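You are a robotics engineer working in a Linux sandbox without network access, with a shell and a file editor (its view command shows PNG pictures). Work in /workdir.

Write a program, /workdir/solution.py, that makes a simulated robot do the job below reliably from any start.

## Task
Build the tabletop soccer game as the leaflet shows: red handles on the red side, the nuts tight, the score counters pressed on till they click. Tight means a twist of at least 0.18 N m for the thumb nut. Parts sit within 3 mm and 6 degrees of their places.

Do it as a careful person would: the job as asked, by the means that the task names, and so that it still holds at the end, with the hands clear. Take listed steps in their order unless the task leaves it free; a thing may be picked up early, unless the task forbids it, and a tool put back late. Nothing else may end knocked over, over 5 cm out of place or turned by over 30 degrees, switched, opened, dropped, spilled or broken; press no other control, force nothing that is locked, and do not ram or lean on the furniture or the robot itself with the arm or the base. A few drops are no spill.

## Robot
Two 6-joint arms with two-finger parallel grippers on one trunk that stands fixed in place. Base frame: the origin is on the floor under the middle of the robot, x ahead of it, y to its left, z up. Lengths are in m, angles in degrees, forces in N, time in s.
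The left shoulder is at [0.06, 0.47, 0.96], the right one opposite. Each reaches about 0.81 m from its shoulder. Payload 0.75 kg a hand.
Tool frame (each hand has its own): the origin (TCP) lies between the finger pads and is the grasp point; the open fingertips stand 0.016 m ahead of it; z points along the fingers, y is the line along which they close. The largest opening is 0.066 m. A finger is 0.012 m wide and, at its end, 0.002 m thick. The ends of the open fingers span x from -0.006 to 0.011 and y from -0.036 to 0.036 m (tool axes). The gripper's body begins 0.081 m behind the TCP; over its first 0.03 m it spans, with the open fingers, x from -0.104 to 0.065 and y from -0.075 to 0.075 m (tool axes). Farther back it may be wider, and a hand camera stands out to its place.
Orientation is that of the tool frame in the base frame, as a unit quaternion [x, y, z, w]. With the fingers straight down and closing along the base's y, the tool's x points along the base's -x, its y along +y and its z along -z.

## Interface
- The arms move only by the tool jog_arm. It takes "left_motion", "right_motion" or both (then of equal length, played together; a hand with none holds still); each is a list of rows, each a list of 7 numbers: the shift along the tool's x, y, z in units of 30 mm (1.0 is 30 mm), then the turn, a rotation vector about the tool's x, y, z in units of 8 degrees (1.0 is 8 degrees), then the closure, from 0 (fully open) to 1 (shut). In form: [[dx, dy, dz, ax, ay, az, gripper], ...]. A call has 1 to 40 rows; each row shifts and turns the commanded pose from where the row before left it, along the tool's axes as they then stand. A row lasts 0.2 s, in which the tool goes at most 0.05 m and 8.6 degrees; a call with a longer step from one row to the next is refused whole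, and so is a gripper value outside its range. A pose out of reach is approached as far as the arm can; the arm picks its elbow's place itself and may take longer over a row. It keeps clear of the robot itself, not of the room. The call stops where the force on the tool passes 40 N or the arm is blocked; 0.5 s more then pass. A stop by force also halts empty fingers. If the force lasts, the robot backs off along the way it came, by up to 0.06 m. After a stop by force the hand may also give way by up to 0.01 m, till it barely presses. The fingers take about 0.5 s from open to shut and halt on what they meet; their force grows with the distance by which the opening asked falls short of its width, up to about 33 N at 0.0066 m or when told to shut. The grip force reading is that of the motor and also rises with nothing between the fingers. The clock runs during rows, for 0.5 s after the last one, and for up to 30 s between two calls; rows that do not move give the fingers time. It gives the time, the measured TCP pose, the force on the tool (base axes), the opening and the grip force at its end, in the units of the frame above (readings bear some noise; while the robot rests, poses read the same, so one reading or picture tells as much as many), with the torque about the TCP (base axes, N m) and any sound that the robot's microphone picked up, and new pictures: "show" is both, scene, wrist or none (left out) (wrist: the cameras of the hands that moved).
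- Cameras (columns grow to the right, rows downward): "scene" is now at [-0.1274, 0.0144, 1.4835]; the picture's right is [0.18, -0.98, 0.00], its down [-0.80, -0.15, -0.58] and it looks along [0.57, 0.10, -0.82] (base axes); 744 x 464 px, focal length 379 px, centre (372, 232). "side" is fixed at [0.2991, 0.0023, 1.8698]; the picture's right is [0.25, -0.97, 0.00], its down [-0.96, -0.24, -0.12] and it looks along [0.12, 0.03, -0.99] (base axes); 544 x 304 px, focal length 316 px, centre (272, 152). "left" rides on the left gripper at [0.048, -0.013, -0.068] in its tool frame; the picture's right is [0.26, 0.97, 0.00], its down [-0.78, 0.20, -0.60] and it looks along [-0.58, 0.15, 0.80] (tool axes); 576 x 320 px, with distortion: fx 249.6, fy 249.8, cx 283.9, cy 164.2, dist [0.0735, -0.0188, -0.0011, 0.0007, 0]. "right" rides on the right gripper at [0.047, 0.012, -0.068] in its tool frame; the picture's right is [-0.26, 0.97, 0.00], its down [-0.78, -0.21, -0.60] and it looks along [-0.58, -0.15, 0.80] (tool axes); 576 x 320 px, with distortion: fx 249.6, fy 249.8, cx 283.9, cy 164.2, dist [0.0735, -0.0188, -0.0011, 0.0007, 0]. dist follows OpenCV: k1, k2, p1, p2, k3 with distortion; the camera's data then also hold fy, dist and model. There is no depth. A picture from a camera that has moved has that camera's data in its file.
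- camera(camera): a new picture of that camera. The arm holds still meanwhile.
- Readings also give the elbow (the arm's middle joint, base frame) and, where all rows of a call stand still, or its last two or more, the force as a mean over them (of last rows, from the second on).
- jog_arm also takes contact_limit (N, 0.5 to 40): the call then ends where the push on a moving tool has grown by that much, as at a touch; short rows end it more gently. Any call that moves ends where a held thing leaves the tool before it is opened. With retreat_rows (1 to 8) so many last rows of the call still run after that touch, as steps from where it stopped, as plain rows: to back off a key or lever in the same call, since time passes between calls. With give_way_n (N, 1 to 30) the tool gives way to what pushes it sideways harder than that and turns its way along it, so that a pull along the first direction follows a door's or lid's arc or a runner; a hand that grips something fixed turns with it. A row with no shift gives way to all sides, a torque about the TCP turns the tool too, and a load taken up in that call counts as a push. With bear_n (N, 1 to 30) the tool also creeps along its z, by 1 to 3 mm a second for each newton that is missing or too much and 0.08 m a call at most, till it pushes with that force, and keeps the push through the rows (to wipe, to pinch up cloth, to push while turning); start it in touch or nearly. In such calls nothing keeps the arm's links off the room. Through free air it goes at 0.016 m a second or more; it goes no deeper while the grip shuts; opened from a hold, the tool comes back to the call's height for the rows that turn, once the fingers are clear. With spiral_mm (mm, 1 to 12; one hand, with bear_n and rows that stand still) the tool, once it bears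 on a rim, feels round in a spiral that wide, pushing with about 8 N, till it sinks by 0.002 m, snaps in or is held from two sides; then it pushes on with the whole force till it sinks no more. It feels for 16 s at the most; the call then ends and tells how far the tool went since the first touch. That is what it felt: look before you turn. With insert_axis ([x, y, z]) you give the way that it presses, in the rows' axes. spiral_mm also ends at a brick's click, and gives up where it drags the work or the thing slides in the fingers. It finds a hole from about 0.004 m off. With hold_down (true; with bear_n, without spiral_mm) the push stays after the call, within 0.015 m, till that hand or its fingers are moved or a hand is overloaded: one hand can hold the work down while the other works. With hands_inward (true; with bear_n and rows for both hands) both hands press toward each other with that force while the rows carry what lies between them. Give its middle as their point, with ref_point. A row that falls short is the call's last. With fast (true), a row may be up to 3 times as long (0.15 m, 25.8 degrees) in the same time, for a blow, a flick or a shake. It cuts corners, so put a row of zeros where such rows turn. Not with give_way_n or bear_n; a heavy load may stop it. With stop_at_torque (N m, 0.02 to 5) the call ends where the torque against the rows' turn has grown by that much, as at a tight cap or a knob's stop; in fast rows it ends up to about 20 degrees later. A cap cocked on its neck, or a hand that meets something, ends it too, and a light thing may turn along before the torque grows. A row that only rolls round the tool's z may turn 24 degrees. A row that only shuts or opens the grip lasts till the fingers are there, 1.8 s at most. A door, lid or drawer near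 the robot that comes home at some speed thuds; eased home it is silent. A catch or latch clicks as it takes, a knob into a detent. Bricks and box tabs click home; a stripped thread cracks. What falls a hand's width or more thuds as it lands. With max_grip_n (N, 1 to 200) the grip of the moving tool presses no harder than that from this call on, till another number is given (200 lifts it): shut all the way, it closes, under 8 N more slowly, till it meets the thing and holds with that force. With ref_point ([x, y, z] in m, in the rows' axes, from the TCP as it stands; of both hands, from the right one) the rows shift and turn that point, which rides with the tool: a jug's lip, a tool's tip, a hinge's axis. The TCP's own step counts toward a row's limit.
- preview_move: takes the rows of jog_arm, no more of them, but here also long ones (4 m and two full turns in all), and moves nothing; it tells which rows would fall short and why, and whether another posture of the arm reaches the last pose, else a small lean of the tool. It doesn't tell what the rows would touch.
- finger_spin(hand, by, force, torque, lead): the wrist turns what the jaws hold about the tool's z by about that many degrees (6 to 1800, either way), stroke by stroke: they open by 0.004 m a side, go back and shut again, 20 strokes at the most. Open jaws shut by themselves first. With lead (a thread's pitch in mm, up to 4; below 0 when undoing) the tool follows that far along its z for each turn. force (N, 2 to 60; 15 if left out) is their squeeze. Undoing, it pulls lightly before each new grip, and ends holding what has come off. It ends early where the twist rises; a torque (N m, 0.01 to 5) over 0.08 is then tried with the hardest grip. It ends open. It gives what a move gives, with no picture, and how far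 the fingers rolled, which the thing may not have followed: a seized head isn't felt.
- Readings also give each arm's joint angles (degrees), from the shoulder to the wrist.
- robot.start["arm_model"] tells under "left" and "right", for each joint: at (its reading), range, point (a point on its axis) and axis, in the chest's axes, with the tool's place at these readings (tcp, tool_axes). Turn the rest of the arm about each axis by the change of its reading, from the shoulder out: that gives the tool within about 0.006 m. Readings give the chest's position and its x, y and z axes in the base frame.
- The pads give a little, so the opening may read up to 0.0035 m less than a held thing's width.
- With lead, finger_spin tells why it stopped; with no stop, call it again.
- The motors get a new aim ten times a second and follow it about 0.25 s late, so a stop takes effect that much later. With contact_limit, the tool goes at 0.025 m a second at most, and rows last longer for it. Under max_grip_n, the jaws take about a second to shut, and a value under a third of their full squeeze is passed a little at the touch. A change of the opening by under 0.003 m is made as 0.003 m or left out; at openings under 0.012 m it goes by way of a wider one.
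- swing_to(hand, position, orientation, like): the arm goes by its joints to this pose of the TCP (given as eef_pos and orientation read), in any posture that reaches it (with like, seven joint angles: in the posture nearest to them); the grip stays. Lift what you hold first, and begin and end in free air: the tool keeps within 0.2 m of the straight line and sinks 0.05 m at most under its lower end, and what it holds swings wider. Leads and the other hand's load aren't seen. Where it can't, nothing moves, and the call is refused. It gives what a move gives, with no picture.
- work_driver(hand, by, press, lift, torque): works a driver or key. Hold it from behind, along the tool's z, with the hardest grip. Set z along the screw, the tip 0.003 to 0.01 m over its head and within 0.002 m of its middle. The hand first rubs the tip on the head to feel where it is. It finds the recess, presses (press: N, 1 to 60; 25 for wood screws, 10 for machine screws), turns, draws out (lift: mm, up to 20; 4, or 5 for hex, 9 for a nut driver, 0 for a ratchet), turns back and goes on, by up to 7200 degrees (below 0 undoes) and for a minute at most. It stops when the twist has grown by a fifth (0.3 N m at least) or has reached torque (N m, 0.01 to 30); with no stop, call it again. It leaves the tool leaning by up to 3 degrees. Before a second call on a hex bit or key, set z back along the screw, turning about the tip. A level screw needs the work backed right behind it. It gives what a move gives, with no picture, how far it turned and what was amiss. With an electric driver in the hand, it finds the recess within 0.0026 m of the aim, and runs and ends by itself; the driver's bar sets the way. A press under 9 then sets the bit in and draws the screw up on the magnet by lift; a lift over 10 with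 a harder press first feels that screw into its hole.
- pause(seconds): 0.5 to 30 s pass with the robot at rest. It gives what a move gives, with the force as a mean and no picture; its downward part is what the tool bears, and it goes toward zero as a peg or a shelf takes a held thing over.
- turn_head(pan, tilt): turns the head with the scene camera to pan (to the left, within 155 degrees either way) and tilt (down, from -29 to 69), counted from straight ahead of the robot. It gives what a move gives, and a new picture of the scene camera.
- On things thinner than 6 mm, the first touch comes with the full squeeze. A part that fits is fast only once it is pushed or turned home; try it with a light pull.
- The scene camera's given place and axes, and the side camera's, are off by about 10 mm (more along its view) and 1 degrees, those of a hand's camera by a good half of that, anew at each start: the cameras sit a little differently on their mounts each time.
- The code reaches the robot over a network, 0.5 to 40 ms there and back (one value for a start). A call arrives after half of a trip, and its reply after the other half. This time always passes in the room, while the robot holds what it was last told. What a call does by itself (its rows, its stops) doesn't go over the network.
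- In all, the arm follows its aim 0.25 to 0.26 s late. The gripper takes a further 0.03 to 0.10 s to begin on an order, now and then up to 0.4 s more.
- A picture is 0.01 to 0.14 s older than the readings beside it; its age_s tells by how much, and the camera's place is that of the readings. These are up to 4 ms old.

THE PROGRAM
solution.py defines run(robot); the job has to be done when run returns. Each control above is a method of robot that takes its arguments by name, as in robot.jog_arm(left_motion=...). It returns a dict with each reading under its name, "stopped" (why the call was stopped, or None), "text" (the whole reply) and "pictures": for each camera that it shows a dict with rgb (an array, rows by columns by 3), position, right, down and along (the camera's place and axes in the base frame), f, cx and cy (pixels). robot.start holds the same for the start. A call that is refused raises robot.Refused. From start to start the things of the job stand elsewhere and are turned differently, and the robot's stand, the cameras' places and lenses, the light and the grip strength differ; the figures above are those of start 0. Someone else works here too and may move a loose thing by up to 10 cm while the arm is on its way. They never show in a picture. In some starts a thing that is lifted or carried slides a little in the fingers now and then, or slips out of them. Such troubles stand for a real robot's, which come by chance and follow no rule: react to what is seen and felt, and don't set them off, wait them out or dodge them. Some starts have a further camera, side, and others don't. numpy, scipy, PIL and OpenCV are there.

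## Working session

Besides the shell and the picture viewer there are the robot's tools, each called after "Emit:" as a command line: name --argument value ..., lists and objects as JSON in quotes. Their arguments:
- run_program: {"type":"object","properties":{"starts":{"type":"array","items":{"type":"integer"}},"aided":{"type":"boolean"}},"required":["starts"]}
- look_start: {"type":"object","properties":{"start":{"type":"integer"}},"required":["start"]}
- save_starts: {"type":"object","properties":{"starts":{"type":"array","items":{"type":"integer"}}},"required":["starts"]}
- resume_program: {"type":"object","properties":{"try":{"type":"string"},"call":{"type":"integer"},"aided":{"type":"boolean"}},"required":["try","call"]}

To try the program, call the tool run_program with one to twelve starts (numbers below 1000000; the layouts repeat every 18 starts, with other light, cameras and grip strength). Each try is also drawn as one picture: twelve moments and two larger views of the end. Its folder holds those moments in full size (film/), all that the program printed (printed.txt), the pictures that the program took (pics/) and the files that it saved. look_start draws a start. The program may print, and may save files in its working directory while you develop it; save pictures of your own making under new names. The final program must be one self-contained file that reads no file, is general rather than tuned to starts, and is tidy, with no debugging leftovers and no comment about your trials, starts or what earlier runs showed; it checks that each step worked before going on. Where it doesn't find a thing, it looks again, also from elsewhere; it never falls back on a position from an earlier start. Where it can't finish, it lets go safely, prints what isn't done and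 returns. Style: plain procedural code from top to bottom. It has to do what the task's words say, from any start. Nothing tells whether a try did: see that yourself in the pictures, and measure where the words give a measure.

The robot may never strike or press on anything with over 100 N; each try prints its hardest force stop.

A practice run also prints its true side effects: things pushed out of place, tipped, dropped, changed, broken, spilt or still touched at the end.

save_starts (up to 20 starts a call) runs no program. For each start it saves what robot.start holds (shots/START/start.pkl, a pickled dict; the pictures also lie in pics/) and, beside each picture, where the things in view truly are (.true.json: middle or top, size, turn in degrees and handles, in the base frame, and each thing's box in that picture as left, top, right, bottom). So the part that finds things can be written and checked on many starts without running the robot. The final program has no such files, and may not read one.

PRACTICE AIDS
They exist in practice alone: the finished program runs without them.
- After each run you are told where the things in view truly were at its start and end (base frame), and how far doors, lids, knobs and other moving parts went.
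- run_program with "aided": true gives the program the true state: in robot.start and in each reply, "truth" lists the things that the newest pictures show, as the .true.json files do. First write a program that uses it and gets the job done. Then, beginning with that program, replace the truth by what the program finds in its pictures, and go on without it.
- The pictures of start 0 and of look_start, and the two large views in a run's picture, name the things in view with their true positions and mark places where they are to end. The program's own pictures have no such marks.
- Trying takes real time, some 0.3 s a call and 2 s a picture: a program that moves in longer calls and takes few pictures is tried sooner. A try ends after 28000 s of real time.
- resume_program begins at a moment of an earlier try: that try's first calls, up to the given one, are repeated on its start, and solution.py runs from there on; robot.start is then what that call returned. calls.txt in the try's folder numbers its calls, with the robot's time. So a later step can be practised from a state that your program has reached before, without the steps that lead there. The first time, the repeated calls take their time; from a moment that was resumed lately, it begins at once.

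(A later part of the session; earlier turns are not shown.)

```bash
cd /workdir; cat > lg.sh <<'E'
# lg.sh RUN from to : compact log
grep -v "^ v[0-9]*$" runs/$1*/log.txt | sed 's/^  in hand \([0-9.]*\) \[[^]]*\] v[0-9]*/ h\1/' | tr -s ' ' | cut -c1-${4:-170} | sed -n "${2:-1},${3:-400}p"
E
sh lg.sh 036 1 230
```

```text
look rail 2 1.3 (528.8 -243.6 757.7 yaw 0.0 tilt 4.9)
seating rail 2: across 516.0 above -50.7
plan rail 2 right 2.1 30 30 (492.8 138.8 808.0 yaw -91.1 tilt 0.0) True
 hover 1.42 [ 1.1 -1.3 -0.4 -4.5 -0.3 -0.1]
 down [ 1.1 0.6 1. -0. -0.2 0.2] [-1.1, -0.6, 0.4]
 shut 0.0191 [-0.5, 0.3, 0.2]
 h1.34 box 1.64 [-0.1 0.5 1. -0.1 -0.1 0.2]
 h1.29 box 1.55 [ 0.4 0.4 0.1 0.1 -0.2 -0.1]
 feel 0.6/1 -0.6/2 0.1/2 -1.3/1 -0.3/2 drift [-0.4 -0.1]
 h1.26 box 1.51 [ 0.4 -0. -0.1 0.1 0. -0. ]
 try [0. 0.] landed [-1.2 -0.3 13.5] under rim 7.5 [0.2 0.3 0.3]
 h1.27 box 1.52 [-0.4 0.1 0.3 0. 0. -0. ]
 feel -5.2/1 -3.9/2 -1.1/1 0.1/3 1.6/5 4.4/7 drift [-0.7 0.1]
 home -0.6 [-0.8 -0.3 3.7 1.9 0.1 -0. ]
look rail 2 1.55 (492.7 138.5 808.4 yaw -90.9 tilt 3.6)
 seen box 1.42 (411.2 139.7 740.2 yaw -91.3 tilt 0.5) [-1. -1. -1.]
look box 1.42 (411.2 139.7 740.2 yaw -91.3 tilt 0.5)
seating rail 2: across 1.3 above 0.8
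== checkpoint rail_2 call 174 clock 487.8 cpu 17
look nut 1 1.58 (487.8 -82.9 749.2 yaw -172.5 tilt 1.4)
seating nut 1: across 96.1 above -71.0
plan nut 1 right 2.2 19 20 (489.3 12.9 820.0 yaw 43.7 tilt 0.0) True
 TRUE [('soccer ga', [0.419, 0.137, 0.784], -91.0, 0), ('thumb nut', [0.494, -0.086, 0.755], 5.0, 0)] j6 7.7
 hover 1.58 [-0.3 0.3 -0.2 -0.6 -0.2 0. ]
 down [-0.7 -1. -0.1 -0.1 0.2 0.2] [-3.2, -3.1, -2.4]
 shut 0.0257 [2.2, 1.9, 0.0]
 TRUE [('soccer ga', [0.419, 0.137, 0.784], -91.0, 0), ('thumb nut', [0.496, 0.007, 0.88], 47.0, 2)] j6 -36.3
 h1.72 box 1.58 [0.1 1.4 0.2 0.2 0.2 0. ]
 TRUE [('soccer ga', [0.419, 0.137, 0.784], -91.0, 0), ('thumb nut', [0.496, 0.007, 0.85], 48.0, 1)] j6 -37.2
 h1.68 box 1.57 [ 0.6 0.4 0.2 -0.2 -0.1 0.2]
 feel -5.5/2 -5.7/5 -4.5/12 -3.1/11 -1.8/14 -0.5/13 0.9/15 drift [-0. -0.3]
 TRUE [('soccer ga', [0.418, 0.137, 0.784], -91.0, 0), ('thumb nut', [0.497, 0.01, 0.833], 47.0, 0)] j6 -37.9
 h1.63 box 1.52 [ 0. 0.3 -0.2 0.1 -0.1 -0.2]
 try [0. 0.] landed [-0.4 0. 6. ] under rim 3.0 [-1. 0.5 0.1]
 stroke 18 0.0257 [-9.5, -13.0, 2.6] -0.06 [ 0.4 -0.5 -0.4 0.1 -0.4 0.3]
look nut 1 1.65 (489.8 14.0 826.4 yaw 80.5 tilt 2.8)
 seen box 1.42 (411.4 139.7 740.2 yaw -91.2 tilt 0.5) [-0. -2. -0.]
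look box 1.42 (411.4 139.7 740.2 yaw -91.2 tilt 0.5)
seating nut 1: across 0.8 above 6.2
 TRUE [('soccer ga', [0.419, 0.137, 0.784], -91.0, 0), ('thumb nut', [0.497, 0.011, 0.833], -19.0, 0)] j6 -76.2
 nut left 30 1.62 (491.7 14.1 827.0 yaw 80.5 tilt 2.3)
 stroke 32 0.0257 [-14.5, 9.9, -0.3] 0.08 [-3.4 -0.4 -3.3 0.3 0.2 -0.7]
 TRUE [('soccer ga', [0.418, 0.138, 0.784], -91.0, 0), ('thumb nut', [0.495, 0.011, 0.833], -142.0, 0)] j6 -75.3
 nut left 30 1.7 (489.7 14.6 826.5 yaw 80.5 tilt 1.4)
 stroke 33 0.0254 [-14.0, 7.1, 0.6] 0.08 [-2.2 -1. -1.5 0.1 -0.3 -0.4]
 TRUE [('soccer ga', [0.417, 0.138, 0.784], -91.0, 0), ('thumb nut', [0.495, 0.011, 0.833], 91.0, 0)] j6 -78.0
 nut left 30 1.59 (489.5 14.5 825.7 yaw 80.5 tilt 1.2)
 stroke 33 0.025 [-14.7, 10.1, -3.3] 0.09 [-1.1 2.8 -5.8 0.8 -0. -0.5]
 TRUE [('soccer ga', [0.417, 0.141, 0.784], -91.0, 0), ('thumb nut', [0.496, 0.014, 0.832], -33.0, 0)] j6 -78.5
 nut left 30 1.63 (490.8 18.0 825.6 yaw 80.5 tilt 1.1)
 stroke 33 0.0254 [-11.5, 5.8, -0.3] 0.05 [-1.4 -1.8 -1. -0.1 -0.2 0.2]
 TRUE [('soccer ga', [0.418, 0.14, 0.784], -91.0, 0), ('thumb nut', [0.497, 0.013, 0.832], -156.0, 0)] j6 -78.6
 nut left 30 1.61 (491.5 16.9 825.3 yaw 80.5 tilt 1.3)
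 stroke 33 0.0254 [-14.3, 9.6, 2.0] 0.09 [-0.5 -2.1 1. 0. -0.3 -0.9]
 TRUE [('soccer ga', [0.419, 0.138, 0.784], -91.0, 0), ('thumb nut', [0.498, 0.012, 0.832], 79.0, 0)] j6 -77.9
 nut left 30 1.57 (493.0 15.8 824.7 yaw 80.5 tilt 1.0)
 stroke 32 0.0257 [-14.3, 7.9, 0.2] 0.07 [-3.1 -2.7 -0.8 0. -0.3 -0.4]
 TRUE [('soccer ga', [0.419, 0.138, 0.784], -91.0, 0), ('thumb nut', [0.498, 0.012, 0.831], -41.0, 0)] j6 -75.2
 nut left 30 1.53 (492.7 15.6 824.2 yaw 80.5 tilt 0.8)
 stroke 32 0.0257 [-15.0, 8.0, 1.3] 0.05 [-3.3 -2.4 -0.6 -0.1 -0.1 -0.3]
 TRUE [('soccer ga', [0.419, 0.138, 0.784], -91.0, 0), ('thumb nut', [0.497, 0.012, 0.831], -161.0, 0)] j6 -75.0
 nut left 30 1.62 (491.3 15.4 824.3 yaw 80.5 tilt 1.3)
 stroke 33 0.0257 [-14.8, 10.8, 3.0] 0.1 [-1.8 -0.9 -0.6 0.1 -0.2 -0.2]
 TRUE [('soccer ga', [0.418, 0.138, 0.784], -91.0, 0), ('thumb nut', [0.497, 0.012, 0.831], 74.0, 0)] j6 -78.2
 nut left 30 1.6 (491.3 15.3 823.8 yaw 80.5 tilt 1.2)
 stroke 33 0.0257 [-15.5, 11.8, 4.7] 0.07 [-1.7 -1.2 -0.5 -0.2 -0.1 -0.3]
 TRUE [('soccer ga', [0.419, 0.138, 0.784], -91.0, 0), ('thumb nut', [0.497, 0.011, 0.83], -52.0, 0)] j6 -78.2
 nut left 30 1.6 (491.6 14.8 823.3 yaw 80.5 tilt 1.2)
 stroke 32 0.0257 [-16.4, 10.4, 3.3] 0.13 [-2.9 -1.9 -0.5 0.2 -0. -0.1]
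 TRUE [('soccer ga', [0.418, 0.138, 0.784], -91.0, 0), ('thumb nut', [0.496, 0.011, 0.83], -174.0, 0)] j6 -75.9
 nut left 30 1.69 (490.7 14.1 823.2 yaw 80.5 tilt 1.1)
 stroke 32 0.0257 [-13.9, 7.7, 3.0] 0.07 [-1.6 -1.1 0.6 -0.3 -0.4 -0.1]
 TRUE [('soccer ga', [0.419, 0.137, 0.784], -91.0, 0), ('thumb nut', [0.497, 0.01, 0.829], 64.0, 0)] j6 -75.5
 nut left 30 1.62 (491.1 13.8 822.9 yaw 80.5 tilt 1.1)
 stroke 32 0.0254 [-14.4, 8.4, -0.3] 0.02 [-2. -0.8 -2.9 -0. -0.3 0.1]
 TRUE [('soccer ga', [0.419, 0.138, 0.784], -91.0, 0), ('thumb nut', [0.497, 0.011, 0.829], -58.0, 0)] j6 -75.1
 nut left 30 1.63 (491.1 14.9 822.6 yaw 80.5 tilt 1.5)
 stroke 33 0.0254 [-8.2, 4.6, 1.3] 0.03 [-1.2 -0.1 -2.1 -0. -0.3 -0.6]
 TRUE [('soccer ga', [0.418, 0.139, 0.784], -91.0, 0), ('thumb nut', [0.497, 0.012, 0.829], 177.0, 0)] j6 -78.1
 nut left 30 1.63 (491.9 15.8 821.9 yaw 80.5 tilt 1.3)
 stroke 33 0.0254 [-16.2, 9.9, 0.8] 0.09 [-2.9 0.7 -5.4 0.3 -0. -0.8]
 TRUE [('soccer ga', [0.418, 0.14, 0.784], -91.0, 0), ('thumb nut', [0.497, 0.014, 0.828], 54.0, 0)] j6 -78.2
 nut left 30 1.6 (492.1 18.1 821.5 yaw 80.5 tilt 0.7)
 stroke 33 0.0257 [-15.1, 10.2, 1.3] 0.1 [-5.2 -1.4 -2.2 0.3 0.2 -0.8]
 TRUE [('soccer ga', [0.416, 0.142, 0.784], -91.0, 0), ('thumb nut', [0.495, 0.015, 0.828], -70.0, 0)] j6 -78.0
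 nut left 30 1.52 (489.9 19.0 821.1 yaw 80.5 tilt 0.7)
 stroke 34 0.0257 [-15.2, 10.1, 3.2] 0.06 [-3.3 -2. -1.2 0.2 -0.3 -0.7]
 TRUE [('soccer ga', [0.416, 0.142, 0.784], -91.0, 0), ('thumb nut', [0.494, 0.015, 0.828], 161.0, 0)] j6 -78.5
 nut left 30 1.47 (488.6 18.7 821.2 yaw 80.5 tilt 0.9)
 [373 jog_arm] ['stopped in row 17 (left hand): the torque grew by the amount asked; the commanded pose is now the measured one']
['left_eef_pos: [0.4969, 0.0147, 0.8553]', 'left_ft_force: [9.4, -6.0, 5.2]']
 TRUE [('soccer ga', [0.415, 0.142, 0.784], -91.0, 0), ('thumb nut', [0.494, 0.016, 0.827], 39.0, 0)] j6 -79.2
 nut left 30 1.57 (488.4 19.3 820.8 yaw 80.5 tilt 1.1)
 tighten [-0.22 -0.28 -0.25 -0.19 -0.21 -0.18 -0.23 -0.14 -0.16] 0.0257 [6.9, -11.7, 0.1]
 TRUE [('soccer ga', [0.416, 0.142, 0.784], -91.0, 0), ('thumb nut', [0.494, 0.015, 0.827], 35.0, 0)] j6 -78.9
 nut left 30 1.6 (488.1 18.4 820.9 yaw 80.5 tilt 1.3)
 stroke 34 0.0254 [-15.7, 9.4, 0.4] -0.15 [-5.4 -0.7 -3.7 0.6 0.5 0.6]
 TRUE [('soccer ga', [0.417, 0.147, 0.784], -93.0, 0), ('thumb nut', [0.492, 0.019, 0.827], -38.0, 0)] j6 -79.3
 nut left 30 1.45 (486.5 22.3 820.5 yaw 80.5 tilt 1.1)
 stroke 35 0.0254 [-15.6, 8.1, -0.2] -0.18 [-3.3 -0.4 0.8 0.3 0.2 0.3]
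 TRUE [('soccer ga', [0.416, 0.148, 0.784], -93.0, 0), ('thumb nut', [0.491, 0.019, 0.827], -38.0, 0)] j6 -82.3
 nut left 30 1.51 (486.3 22.8 820.5 yaw 80.5 tilt 1.1)
 stroke 35 0.0257 [-15.7, 9.8, 0.2] -0.1 [-4.7 -1. -1.8 0.7 0.4 0.1]
 TRUE [('soccer ga', [0.424, 0.156, 0.784], -96.0, 0), ('thumb nut', [0.491, 0.023, 0.827], -42.0, 0)] j6 -82.4
 nut left 30 1.52 (485.3 26.2 820.7 yaw 80.5 tilt 1.0)
 [431 jog_arm] ['stopped in row 2 (left hand): the torque grew by the amount asked; the commanded pose is now the measured one']
['left_eef_pos: [0.4832, 0.0177, 0.8436]', 'left_ft_force: [-7.9, 12.8, -3.1]']
 TRUE [('soccer ga', [0.424, 0.155, 0.784], -96.0, 0), ('thumb nut', [0.493, 0.023, 0.827], -41.0, 0)] j6 -82.9
 nut left 30 1.51 (487.4 26.7 820.5 yaw 80.5 tilt 0.9)
 tighten [-0.13 -0.24 -0.21 -0.18 -0.12 -0.1 -0.13 -0.13 -0.11] 0.0254 [9.0, -12.3, -1.4]
 TRUE [('soccer ga', [0.424, 0.155, 0.784], -96.0, 0), ('thumb nut', [0.491, 0.023, 0.827], -44.0, 0)] j6 -82.3
 nut left 30 1.54 (486.2 26.6 820.6 yaw 80.5 tilt 0.9)
 [459 jog_arm] ['stopped in row 3 (left hand): the torque grew by the amount asked; the commanded pose is now the measured one']
['left_eef_pos: [0.4832, 0.0172, 0.8446]', 'left_ft_force: [-7.8, 11.6, -2.5]']
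 TRUE [('soccer ga', [0.424, 0.156, 0.784], -96.0, 0), ('thumb nut', [0.492, 0.023, 0.827], -43.0, 0)] j6 -82.5
 nut left 30 1.57 (486.7 27.0 820.5 yaw 80.5 tilt 1.1)
 tighten [-0.14 -0.26 -0.2 -0.21 -0.16 -0.16 -0.07 -0.09 -0.2 ] 0.0254 [7.7, -11.1, -1.4]
 TRUE [('soccer ga', [0.424, 0.156, 0.784], -96.0, 0), ('thumb nut', [0.492, 0.023, 0.827], -43.0, 0)] j6 -82.7
 nut left 30 1.58 (486.9 27.4 820.3 yaw 80.5 tilt 1.1)
 stroke 36 0.0254 [-16.6, 8.6, 2.2] -0.08 [-4.5 -2.4 -1.1 0.4 0.4 0.2]
 TRUE [('soccer ga', [0.423, 0.156, 0.784], -96.0, 0), ('thumb nut', [0.49, 0.023, 0.827], -44.0, 0)] j6 -82.7
 nut left 30 1.58 (484.8 26.8 820.4 yaw 80.5 tilt 0.8)
 [495 jog_arm] ['stopped in row 2 (left hand): the torque grew by the amount asked; the commanded pose is now the measured one']
['left_eef_pos: [0.482, 0.017, 0.8391]', 'left_ft_force: [-8.9, 13.7, -3.2]']
 TRUE [('soccer ga', [0.425, 0.156, 0.784], -96.0, 0), ('thumb nut', [0.493, 0.023, 0.827], -44.0, 0)] j6 -83.3
 nut left 30 1.56 (487.4 27.2 820.6 yaw 80.5 tilt 1.1)
 tighten [-0.3 -0.32 -0.27 -0.23 -0.14 -0.14 -0.05 -0.09 -0.13] 0.0254 [7.9, -12.2, 0.1]
 TRUE [('soccer ga', [0.424, 0.156, 0.784], -96.0, 0), ('thumb nut', [0.492, 0.023, 0.827], -44.0, 0)] j6 -82.8
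 nut left 30 1.54 (487.0 27.0 820.6 yaw 80.5 tilt 1.3)
 [520 jog_arm] ['stopped in row 2 (left hand): the torque grew by the amount asked; the commanded pose is now the measured one']
['left_eef_pos: [0.4844, 0.0178, 0.844]', 'left_ft_force: [-9.7, 15.0, 0.5]']
 TRUE [('soccer ga', [0.425, 0.156, 0.784], -96.0, 0), ('thumb nut', [0.493, 0.023, 0.827], -43.0, 0)] j6 -82.5
 nut left 30 1.58 (487.4 27.0 820.7 yaw 80.5 tilt 1.4)
 tighten [-0.12 -0.27 -0.25 -0.19 -0.17 -0.22 -0.25 -0.17 -0.18] 0.0254 [7.7, -13.4, -1.3]
 TRUE [('soccer ga', [0.424, 0.156, 0.784], -96.0, 0), ('thumb nut', [0.492, 0.023, 0.827], -46.0, 0)] j6 -82.7
 nut left 30 1.55 (486.1 26.8 820.7 yaw 80.5 tilt 1.2)
 [549 jog_arm] ['stopped in row 2 (left hand): the torque grew by the amount asked; the commanded pose is now the measured one']
['left_eef_pos: [0.4812, 0.0172, 0.8398]', 'left_ft_force: [-9.9, 14.1, 0.2]']
 TRUE [('soccer ga', [0.422, 0.156, 0.784], -97.0, 0), ('thumb nut', [0.488, 0.022, 0.827], -46.0, 0)] j6 -83.0
 nut left 30 1.54 (482.7 26.0 820.6 yaw 80.5 tilt 1.1)
 tighten [-0.29 -0.37 -0.35 -0.27 -0.26 -0.23 -0.18 -0.14 -0.15] 0.0257 [7.7, -13.2, 0.6]
 TRUE [('soccer ga', [0.422, 0.156, 0.784], -97.0, 0), ('thumb nut', [0.488, 0.022, 0.827], -46.0, 0)] j6 -85.7
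 nut left 30 1.56 (481.8 25.4 821.1 yaw 80.5 tilt 1.3)
 stroke 37 0.0254 [-15.8, 9.0, 3.2] -0.13 [-4.4 -6.5 0.4 -0.5 0.2 -0.4]
 TRUE [('soccer ga', [0.422, 0.156, 0.784], -97.0, 0), ('thumb nut', [0.488, 0.023, 0.827], -47.0, 0)] j6 -85.2
 nut left 30 1.62 (481.9 25.7 821.1 yaw 80.5 tilt 1.5)
 stroke 37 0.0257 [-14.6, 9.4, 2.0] -0.16 [-1.7 -1.6 -0.3 -0.1 -0.1 0.3]
 TRUE [('soccer ga', [0.422, 0.156, 0.784], -97.0, 0), ('thumb nut', [0.488, 0.022, 0.827], -47.0, 0)] j6 -85.6
 nut left 30 1.55 (481.9 25.6 821.0 yaw 80.5 tilt 1.4)
 stroke 37 0.0257 [-1.4, 1.0, 4.7] -0.16 [-0.8 -1.2 -0.1 0.2 -0.1 0.4]
 TRUE [('soccer ga', [0.422, 0.155, 0.784], -97.0, 0), ('thumb nut', [0.488, 0.022, 0.827], -47.0, 0)] j6 -85.5
 nut left 30 1.54 (482.2 25.2 820.8 yaw 80.5 tilt 1.4)
 [605 jog_arm] ['stopped in row 2 (left hand): the torque grew by the amount asked; the commanded pose is now the measured one']
['left_eef_pos: [0.4798, 0.0154, 0.8456]', 'left_ft_force: [-9.8, 13.8, -0.1]']
 TRUE [('soccer ga', [0.424, 0.155, 0.784], -96.0, 0), ('thumb nut', [0.491, 0.021, 0.827], -47.0, 0)] j6 -83.6
 nut left 30 1.47 (485.2 25.0 820.5 yaw 80.5 tilt 1.1)
 tighten [-0.26 -0.33 -0.29 -0.21 -0.2 -0.22 -0.14 -0.13 -0.08] 0.0254 [9.1, -12.1, -1.0]
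 TRUE [('soccer ga', [0.423, 0.155, 0.784], -97.0, 0), ('thumb nut', [0.49, 0.021, 0.827], -47.0, 0)] j6 -82.4
 nut left 30 1.63 (484.1 24.8 820.7 yaw 80.5 tilt 1.2)
 [634 jog_arm] ['stopped in row 2 (left hand): the torque grew by the amount asked; the commanded pose is now the measured one']
['left_eef_pos: [0.48, 0.0165, 0.8425]', 'left_ft_force: [-8.7, 14.0, -2.2]']
 TRUE [('soccer ga', [0.424, 0.156, 0.784], -96.0, 0), ('thumb nut', [0.491, 0.022, 0.827], -46.0, 0)] j6 -82.8
 nut left 30 1.59 (485.3 26.1 820.7 yaw 80.5 tilt 1.3)
 tighten [-0.18 -0.31 -0.31 -0.23 -0.21 -0.13 -0.14 -0.1 -0.1 ] 0.0254 [7.7, -13.6, -0.5]
 TRUE [('soccer ga', [0.424, 0.155, 0.784], -96.0, 0), ('thumb nut', [0.491, 0.022, 0.827], -46.0, 0)] j6 -83.6
 nut left 30 1.56 (486.0 26.2 820.6 yaw 80.5 tilt 1.2)
 [662 jog_arm] ['stopped in row 10 (left hand): the torque grew by the amount asked; the commanded pose is now the measured one']
['left_eef_pos: [0.4843, 0.0223, 0.8486]', 'left_ft_force: [-5.7, 6.7, -2.3]']
 TRUE [('soccer ga', [0.424, 0.156, 0.784], -97.0, 0), ('thumb nut', [0.49, 0.023, 0.827], -47.0, 0)] j6 -83.0
 nut left 30 1.59 (484.3 26.5 820.6 yaw 80.5 tilt 1.1)
 tighten [-0.21 -0.31 -0.29 -0.26 -0.28 -0.18 -0.21 -0.1 0.15 -0.08 -0.13 -0.24] 0.0254 [7.5, -11.5, 0.4]
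 TRUE [('soccer ga', [0.424, 0.156, 0.784], -97.0, 0), ('thumb nut', [0.49, 0.022, 0.827], -47.0, 0)] j6 -83.0
 nut left 30 1.59 (484.9 26.1 820.7 yaw 80.5 tilt 1.1)
 [693 jog_arm] ['stopped in row 10 (left hand): the torque grew by the amount asked; the commanded pose is now the measured one']
['left_eef_pos: [0.4826, 0.0233, 0.8483]', 'left_ft_force: [-6.0, 5.7, -2.2]']
 TRUE [('soccer ga', [0.424, 0.155, 0.784], -97.0, 0), ('thumb nut', [0.49, 0.022, 0.827], -47.0, 0)] j6 -82.7
 nut left 30 1.56 (484.1 25.4 820.7 yaw 80.5 tilt 1.3)
 tighten [-0.25 -0.3 -0.32 -0.23 -0.21 -0.16 -0.16 -0.1 -0.13] 0.0254 [8.7, -14.0, -2.5]
 TRUE [('soccer ga', [0.424, 0.155, 0.784], -97.0, 0), ('thumb nut', [0.489, 0.021, 0.827], -47.0, 0)] j6 -83.4
 nut left 30 1.62 (484.0 25.3 820.6 yaw 80.5 tilt 1.2)
 [720 jog_arm] ['stopped in row 3 (left hand): the torque grew by the amount asked; the commanded pose is now the measured one']
['left_eef_pos: [0.4803, 0.0165, 0.8438]', 'left_ft_force: [-7.7, 12.6, -2.6]']
 TRUE [('soccer ga', [0.424, 0.156, 0.784], -97.0, 0), ('thumb nut', [0.49, 0.022, 0.827], -47.0, 0)] j6 -82.8
 nut left 30 1.6 (483.9 26.4 820.7 yaw 80.5 tilt 1.3)
 tighten [-0.22 -0.39 -0.31 -0.31 -0.15 -0.24 -0.16 -0.12 -0.08] 0.0254 [8.5, -11.1, 0.4]
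look nut 1 1.56 (482.7 26.8 820.3 yaw 80.5 tilt 0.9)
 seen box 1.43 (415.4 159.6 739.7 yaw -96.8 tilt 0.5) [ 4. 20. -0.]
look box 1.43 (415.4 159.6 739.7 yaw -96.8 tilt 0.5)
seating nut 1: across 1.1 above 0.5
 TRUE [('soccer ga', [0.423, 0.157, 0.784], -97.0, 0), ('thumb nut', [0.489, 0.023, 0.827], -47.0, 0)] j6 -77.7
 nut left 25 1.48 (483.9 26.9 820.4 yaw 80.5 tilt 0.7)
 stroke 35 0.0257 [-13.5, 9.7, 0.0] -0.25 [-2.4 -0.4 1.6 0.1 -0.2 0.9]
 TRUE [('soccer ga', [0.423, 0.157, 0.784], -97.0, 0), ('thumb nut', [0.489, 0.023, 0.827], -47.0, 0)] j6 -79.0
 nut left 25 1.52 (483.3 26.6 820.6 yaw 80.5 tilt 1.1)
 stroke 35 0.0257 [-10.2, 4.3, 2.1] -0.2 [-4.6 -4.1 -1.4 0.2 0.5 0.2]
 TRUE [('soccer ga', [0.422, 0.157, 0.784], -97.0, 0), ('thumb nut', [0.487, 0.023, 0.827], -47.0, 0)] j6 -79.3
 nut left 25 1.48 (481.9 26.7 820.5 yaw 80.5 tilt 0.9)
 [773 jog_arm] ['stopped in row 2 (left hand): the torque grew by the amount asked; the commanded pose is now the measured one']
['left_eef_pos: [0.4793, 0.0163, 0.8443]', 'left_ft_force: [-10.5, 15.0, -1.0]']
 TRUE [('soccer ga', [0.422, 0.156, 0.784], -97.0, 0), ('thumb nut', [0.487, 0.022, 0.827], -47.0, 0)] j6 -79.5
 nut left 25 1.53 (482.3 26.1 820.5 yaw 80.5 tilt 0.8)
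 tighten [-0.3 -0.37 -0.28 -0.3 -0.25 -0.16 -0.2 -0.15 -0.14] 0.0257 [9.4, -14.6, 0.3]
 TRUE [('soccer ga', [0.42, 0.157, 0.784], -97.0, 0), ('thumb nut', [0.485, 0.023, 0.827], -48.0, 0)] j6 -79.2
 nut left 25 1.43 (479.3 26.5 820.3 yaw 80.5 tilt 0.6)
 [802 jog_arm] ['stopped in row 2 (left hand): the torque grew by the amount asked; the commanded pose is now the measured one']
['left_eef_pos: [0.478, 0.0173, 0.8497]', 'left_ft_force: [-8.4, 12.9, -3.4]']
 TRUE [('soccer ga', [0.422, 0.157, 0.784], -97.0, 0), ('thumb nut', [0.487, 0.023, 0.827], -47.0, 0)] j6 -79.9
 nut left 25 1.62 (481.3 26.6 820.6 yaw 80.5 tilt 1.3)
 tighten [-0.26 -0.32 -0.27 -0.3 -0.25 -0.15 -0.19 -0.21 -0.15] 0.0257 [8.4, -13.0, -0.6]
 TRUE [('soccer ga', [0.421, 0.157, 0.784], -98.0, 0), ('thumb nut', [0.485, 0.023, 0.827], -48.0, 0)] j6 -79.5
 nut left 25 1.36 (479.4 26.4 820.5 yaw 80.5 tilt 0.9)
 [828 jog_arm] ['stopped in row 3 (left hand): the torque grew by the amount asked; the commanded pose is now the measured one']
['left_eef_pos: [0.4766, 0.0167, 0.8442]', 'left_ft_force: [-8.5, 14.4, -3.1]']
 TRUE [('soccer ga', [0.421, 0.156, 0.784], -98.0, 0), ('thumb nut', [0.485, 0.021, 0.827], -48.0, 0)] j6 -79.4
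 nut left 25 1.56 (479.1 25.1 820.7 yaw 80.5 tilt 1.4)
 tighten [-0.25 -0.3 -0.26 -0.39 -0.33 -0.36 -0.36 -0.27 -0.25] 0.0257 [7.9, -13.5, 0.3]
 TRUE [('soccer ga', [0.419, 0.157, 0.784], -98.0, 0), ('thumb nut', [0.481, 0.022, 0.827], -53.0, 0)] j6 -79.4
 nut left 25 1.48 (475.3 25.9 820.6 yaw 80.5 tilt 1.1)
 stroke 37 0.0257 [-15.2, 9.2, 0.7] -0.26 [-2. -2. -2.4 0.3 0.3 1. ]
 TRUE [('soccer ga', [0.419, 0.157, 0.784], -98.0, 0), ('thumb nut', [0.481, 0.022, 0.827], -53.0, 0)] j6 -83.3
 nut left 25 1.45 (475.6 25.8 820.7 yaw 80.5 tilt 0.7)
 stroke 37 0.0215 [-14.1, 14.4, 6.1] -0.09 [ 4.4 7. 1.8 0.3 -0.1 1.4]
 TRUE [('soccer ga', [0.421, 0.155, 0.784], -99.0, 0), ('thumb nut', [0.482, 0.02, 0.827], -54.0, 0)] j6 -83.4
 nut left 25 1.51 (476.8 23.3 820.4 yaw 80.5 tilt 0.8)
 [874 jog_arm] ['stopped in row 2 (left hand): the torque grew by the amount asked; the commanded pose is now the measured one']
['left_eef_pos: [0.4753, 0.0129, 0.8439]', 'left_ft_force: [-8.6, 14.3, -3.8]']
 TRUE [('soccer ga', [0.42, 0.155, 0.784], -98.0, 0), ('thumb nut', [0.482, 0.019, 0.827], -54.0, 0)] j6 -80.4
 nut left 25 1.55 (476.9 22.7 820.9 yaw 80.5 tilt 1.1)
 tighten [-0.29 -0.34 -0.37 -0.31 -0.38 -0.3 -0.3 -0.17 -0.23] 0.0257 [6.2, -13.2, -2.0]
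 TRUE [('soccer ga', [0.419, 0.156, 0.784], -99.0, 0), ('thumb nut', [0.48, 0.02, 0.827], -56.0, 0)] j6 -79.8
```

View /workdir/runs/036_start9/film.png

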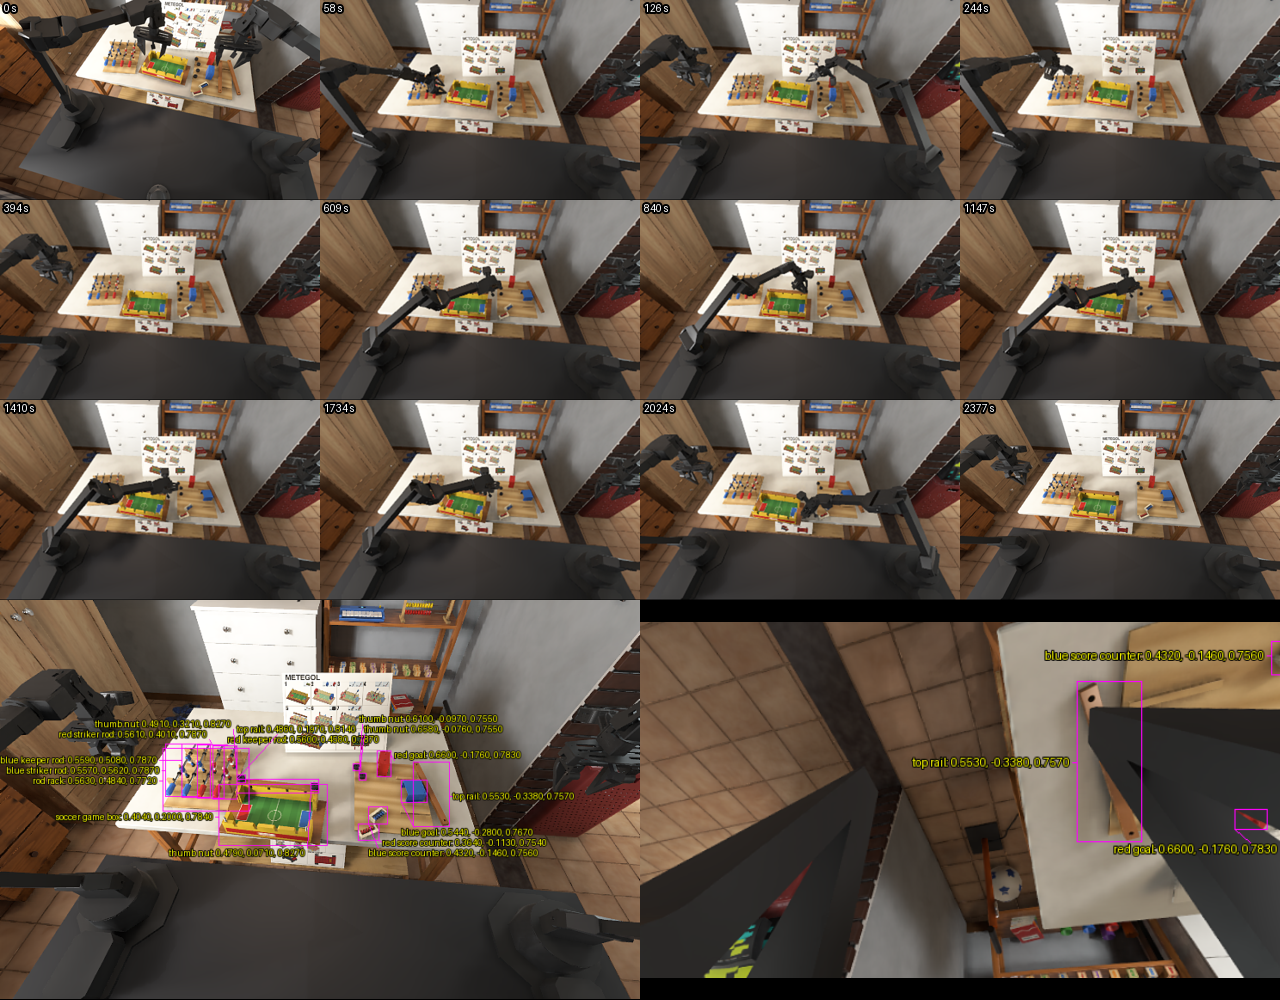

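```bash
cd /workdir && ls && wc -l src/*.py && ls runs | tail -12
```

```text
cache
cal14.pkl
dev.py
geo.py
lg.sh
m_0.py
m_box.py
m_x.py
main.py
mk.sh
mkcache.py
old
pics
probe2.py
runs
shapefit.py
shots
solution.py
src
start0
t.py
t_box.py
t_plan.py
t_survey.py
truth.py
util.py
v
vv.py
zoom.py
   140 src/a_geometry.py
   240 src/b_arms.py
   258 src/c_vision.py
   204 src/d_parts.py
   220 src/e_seeing.py
   252 src/f_moving.py
   112 src/g_box.py
   163 src/h_planning.py
   116 src/i_handling.py
   263 src/j_fitting.py
   128 src/k_job.py
  2096 total
028_start14
029_start14
030_start14
031_start14
032_start14
033_start14
034_start14
035_start0
035_start2
035_start6
035_start9
036_start9
```

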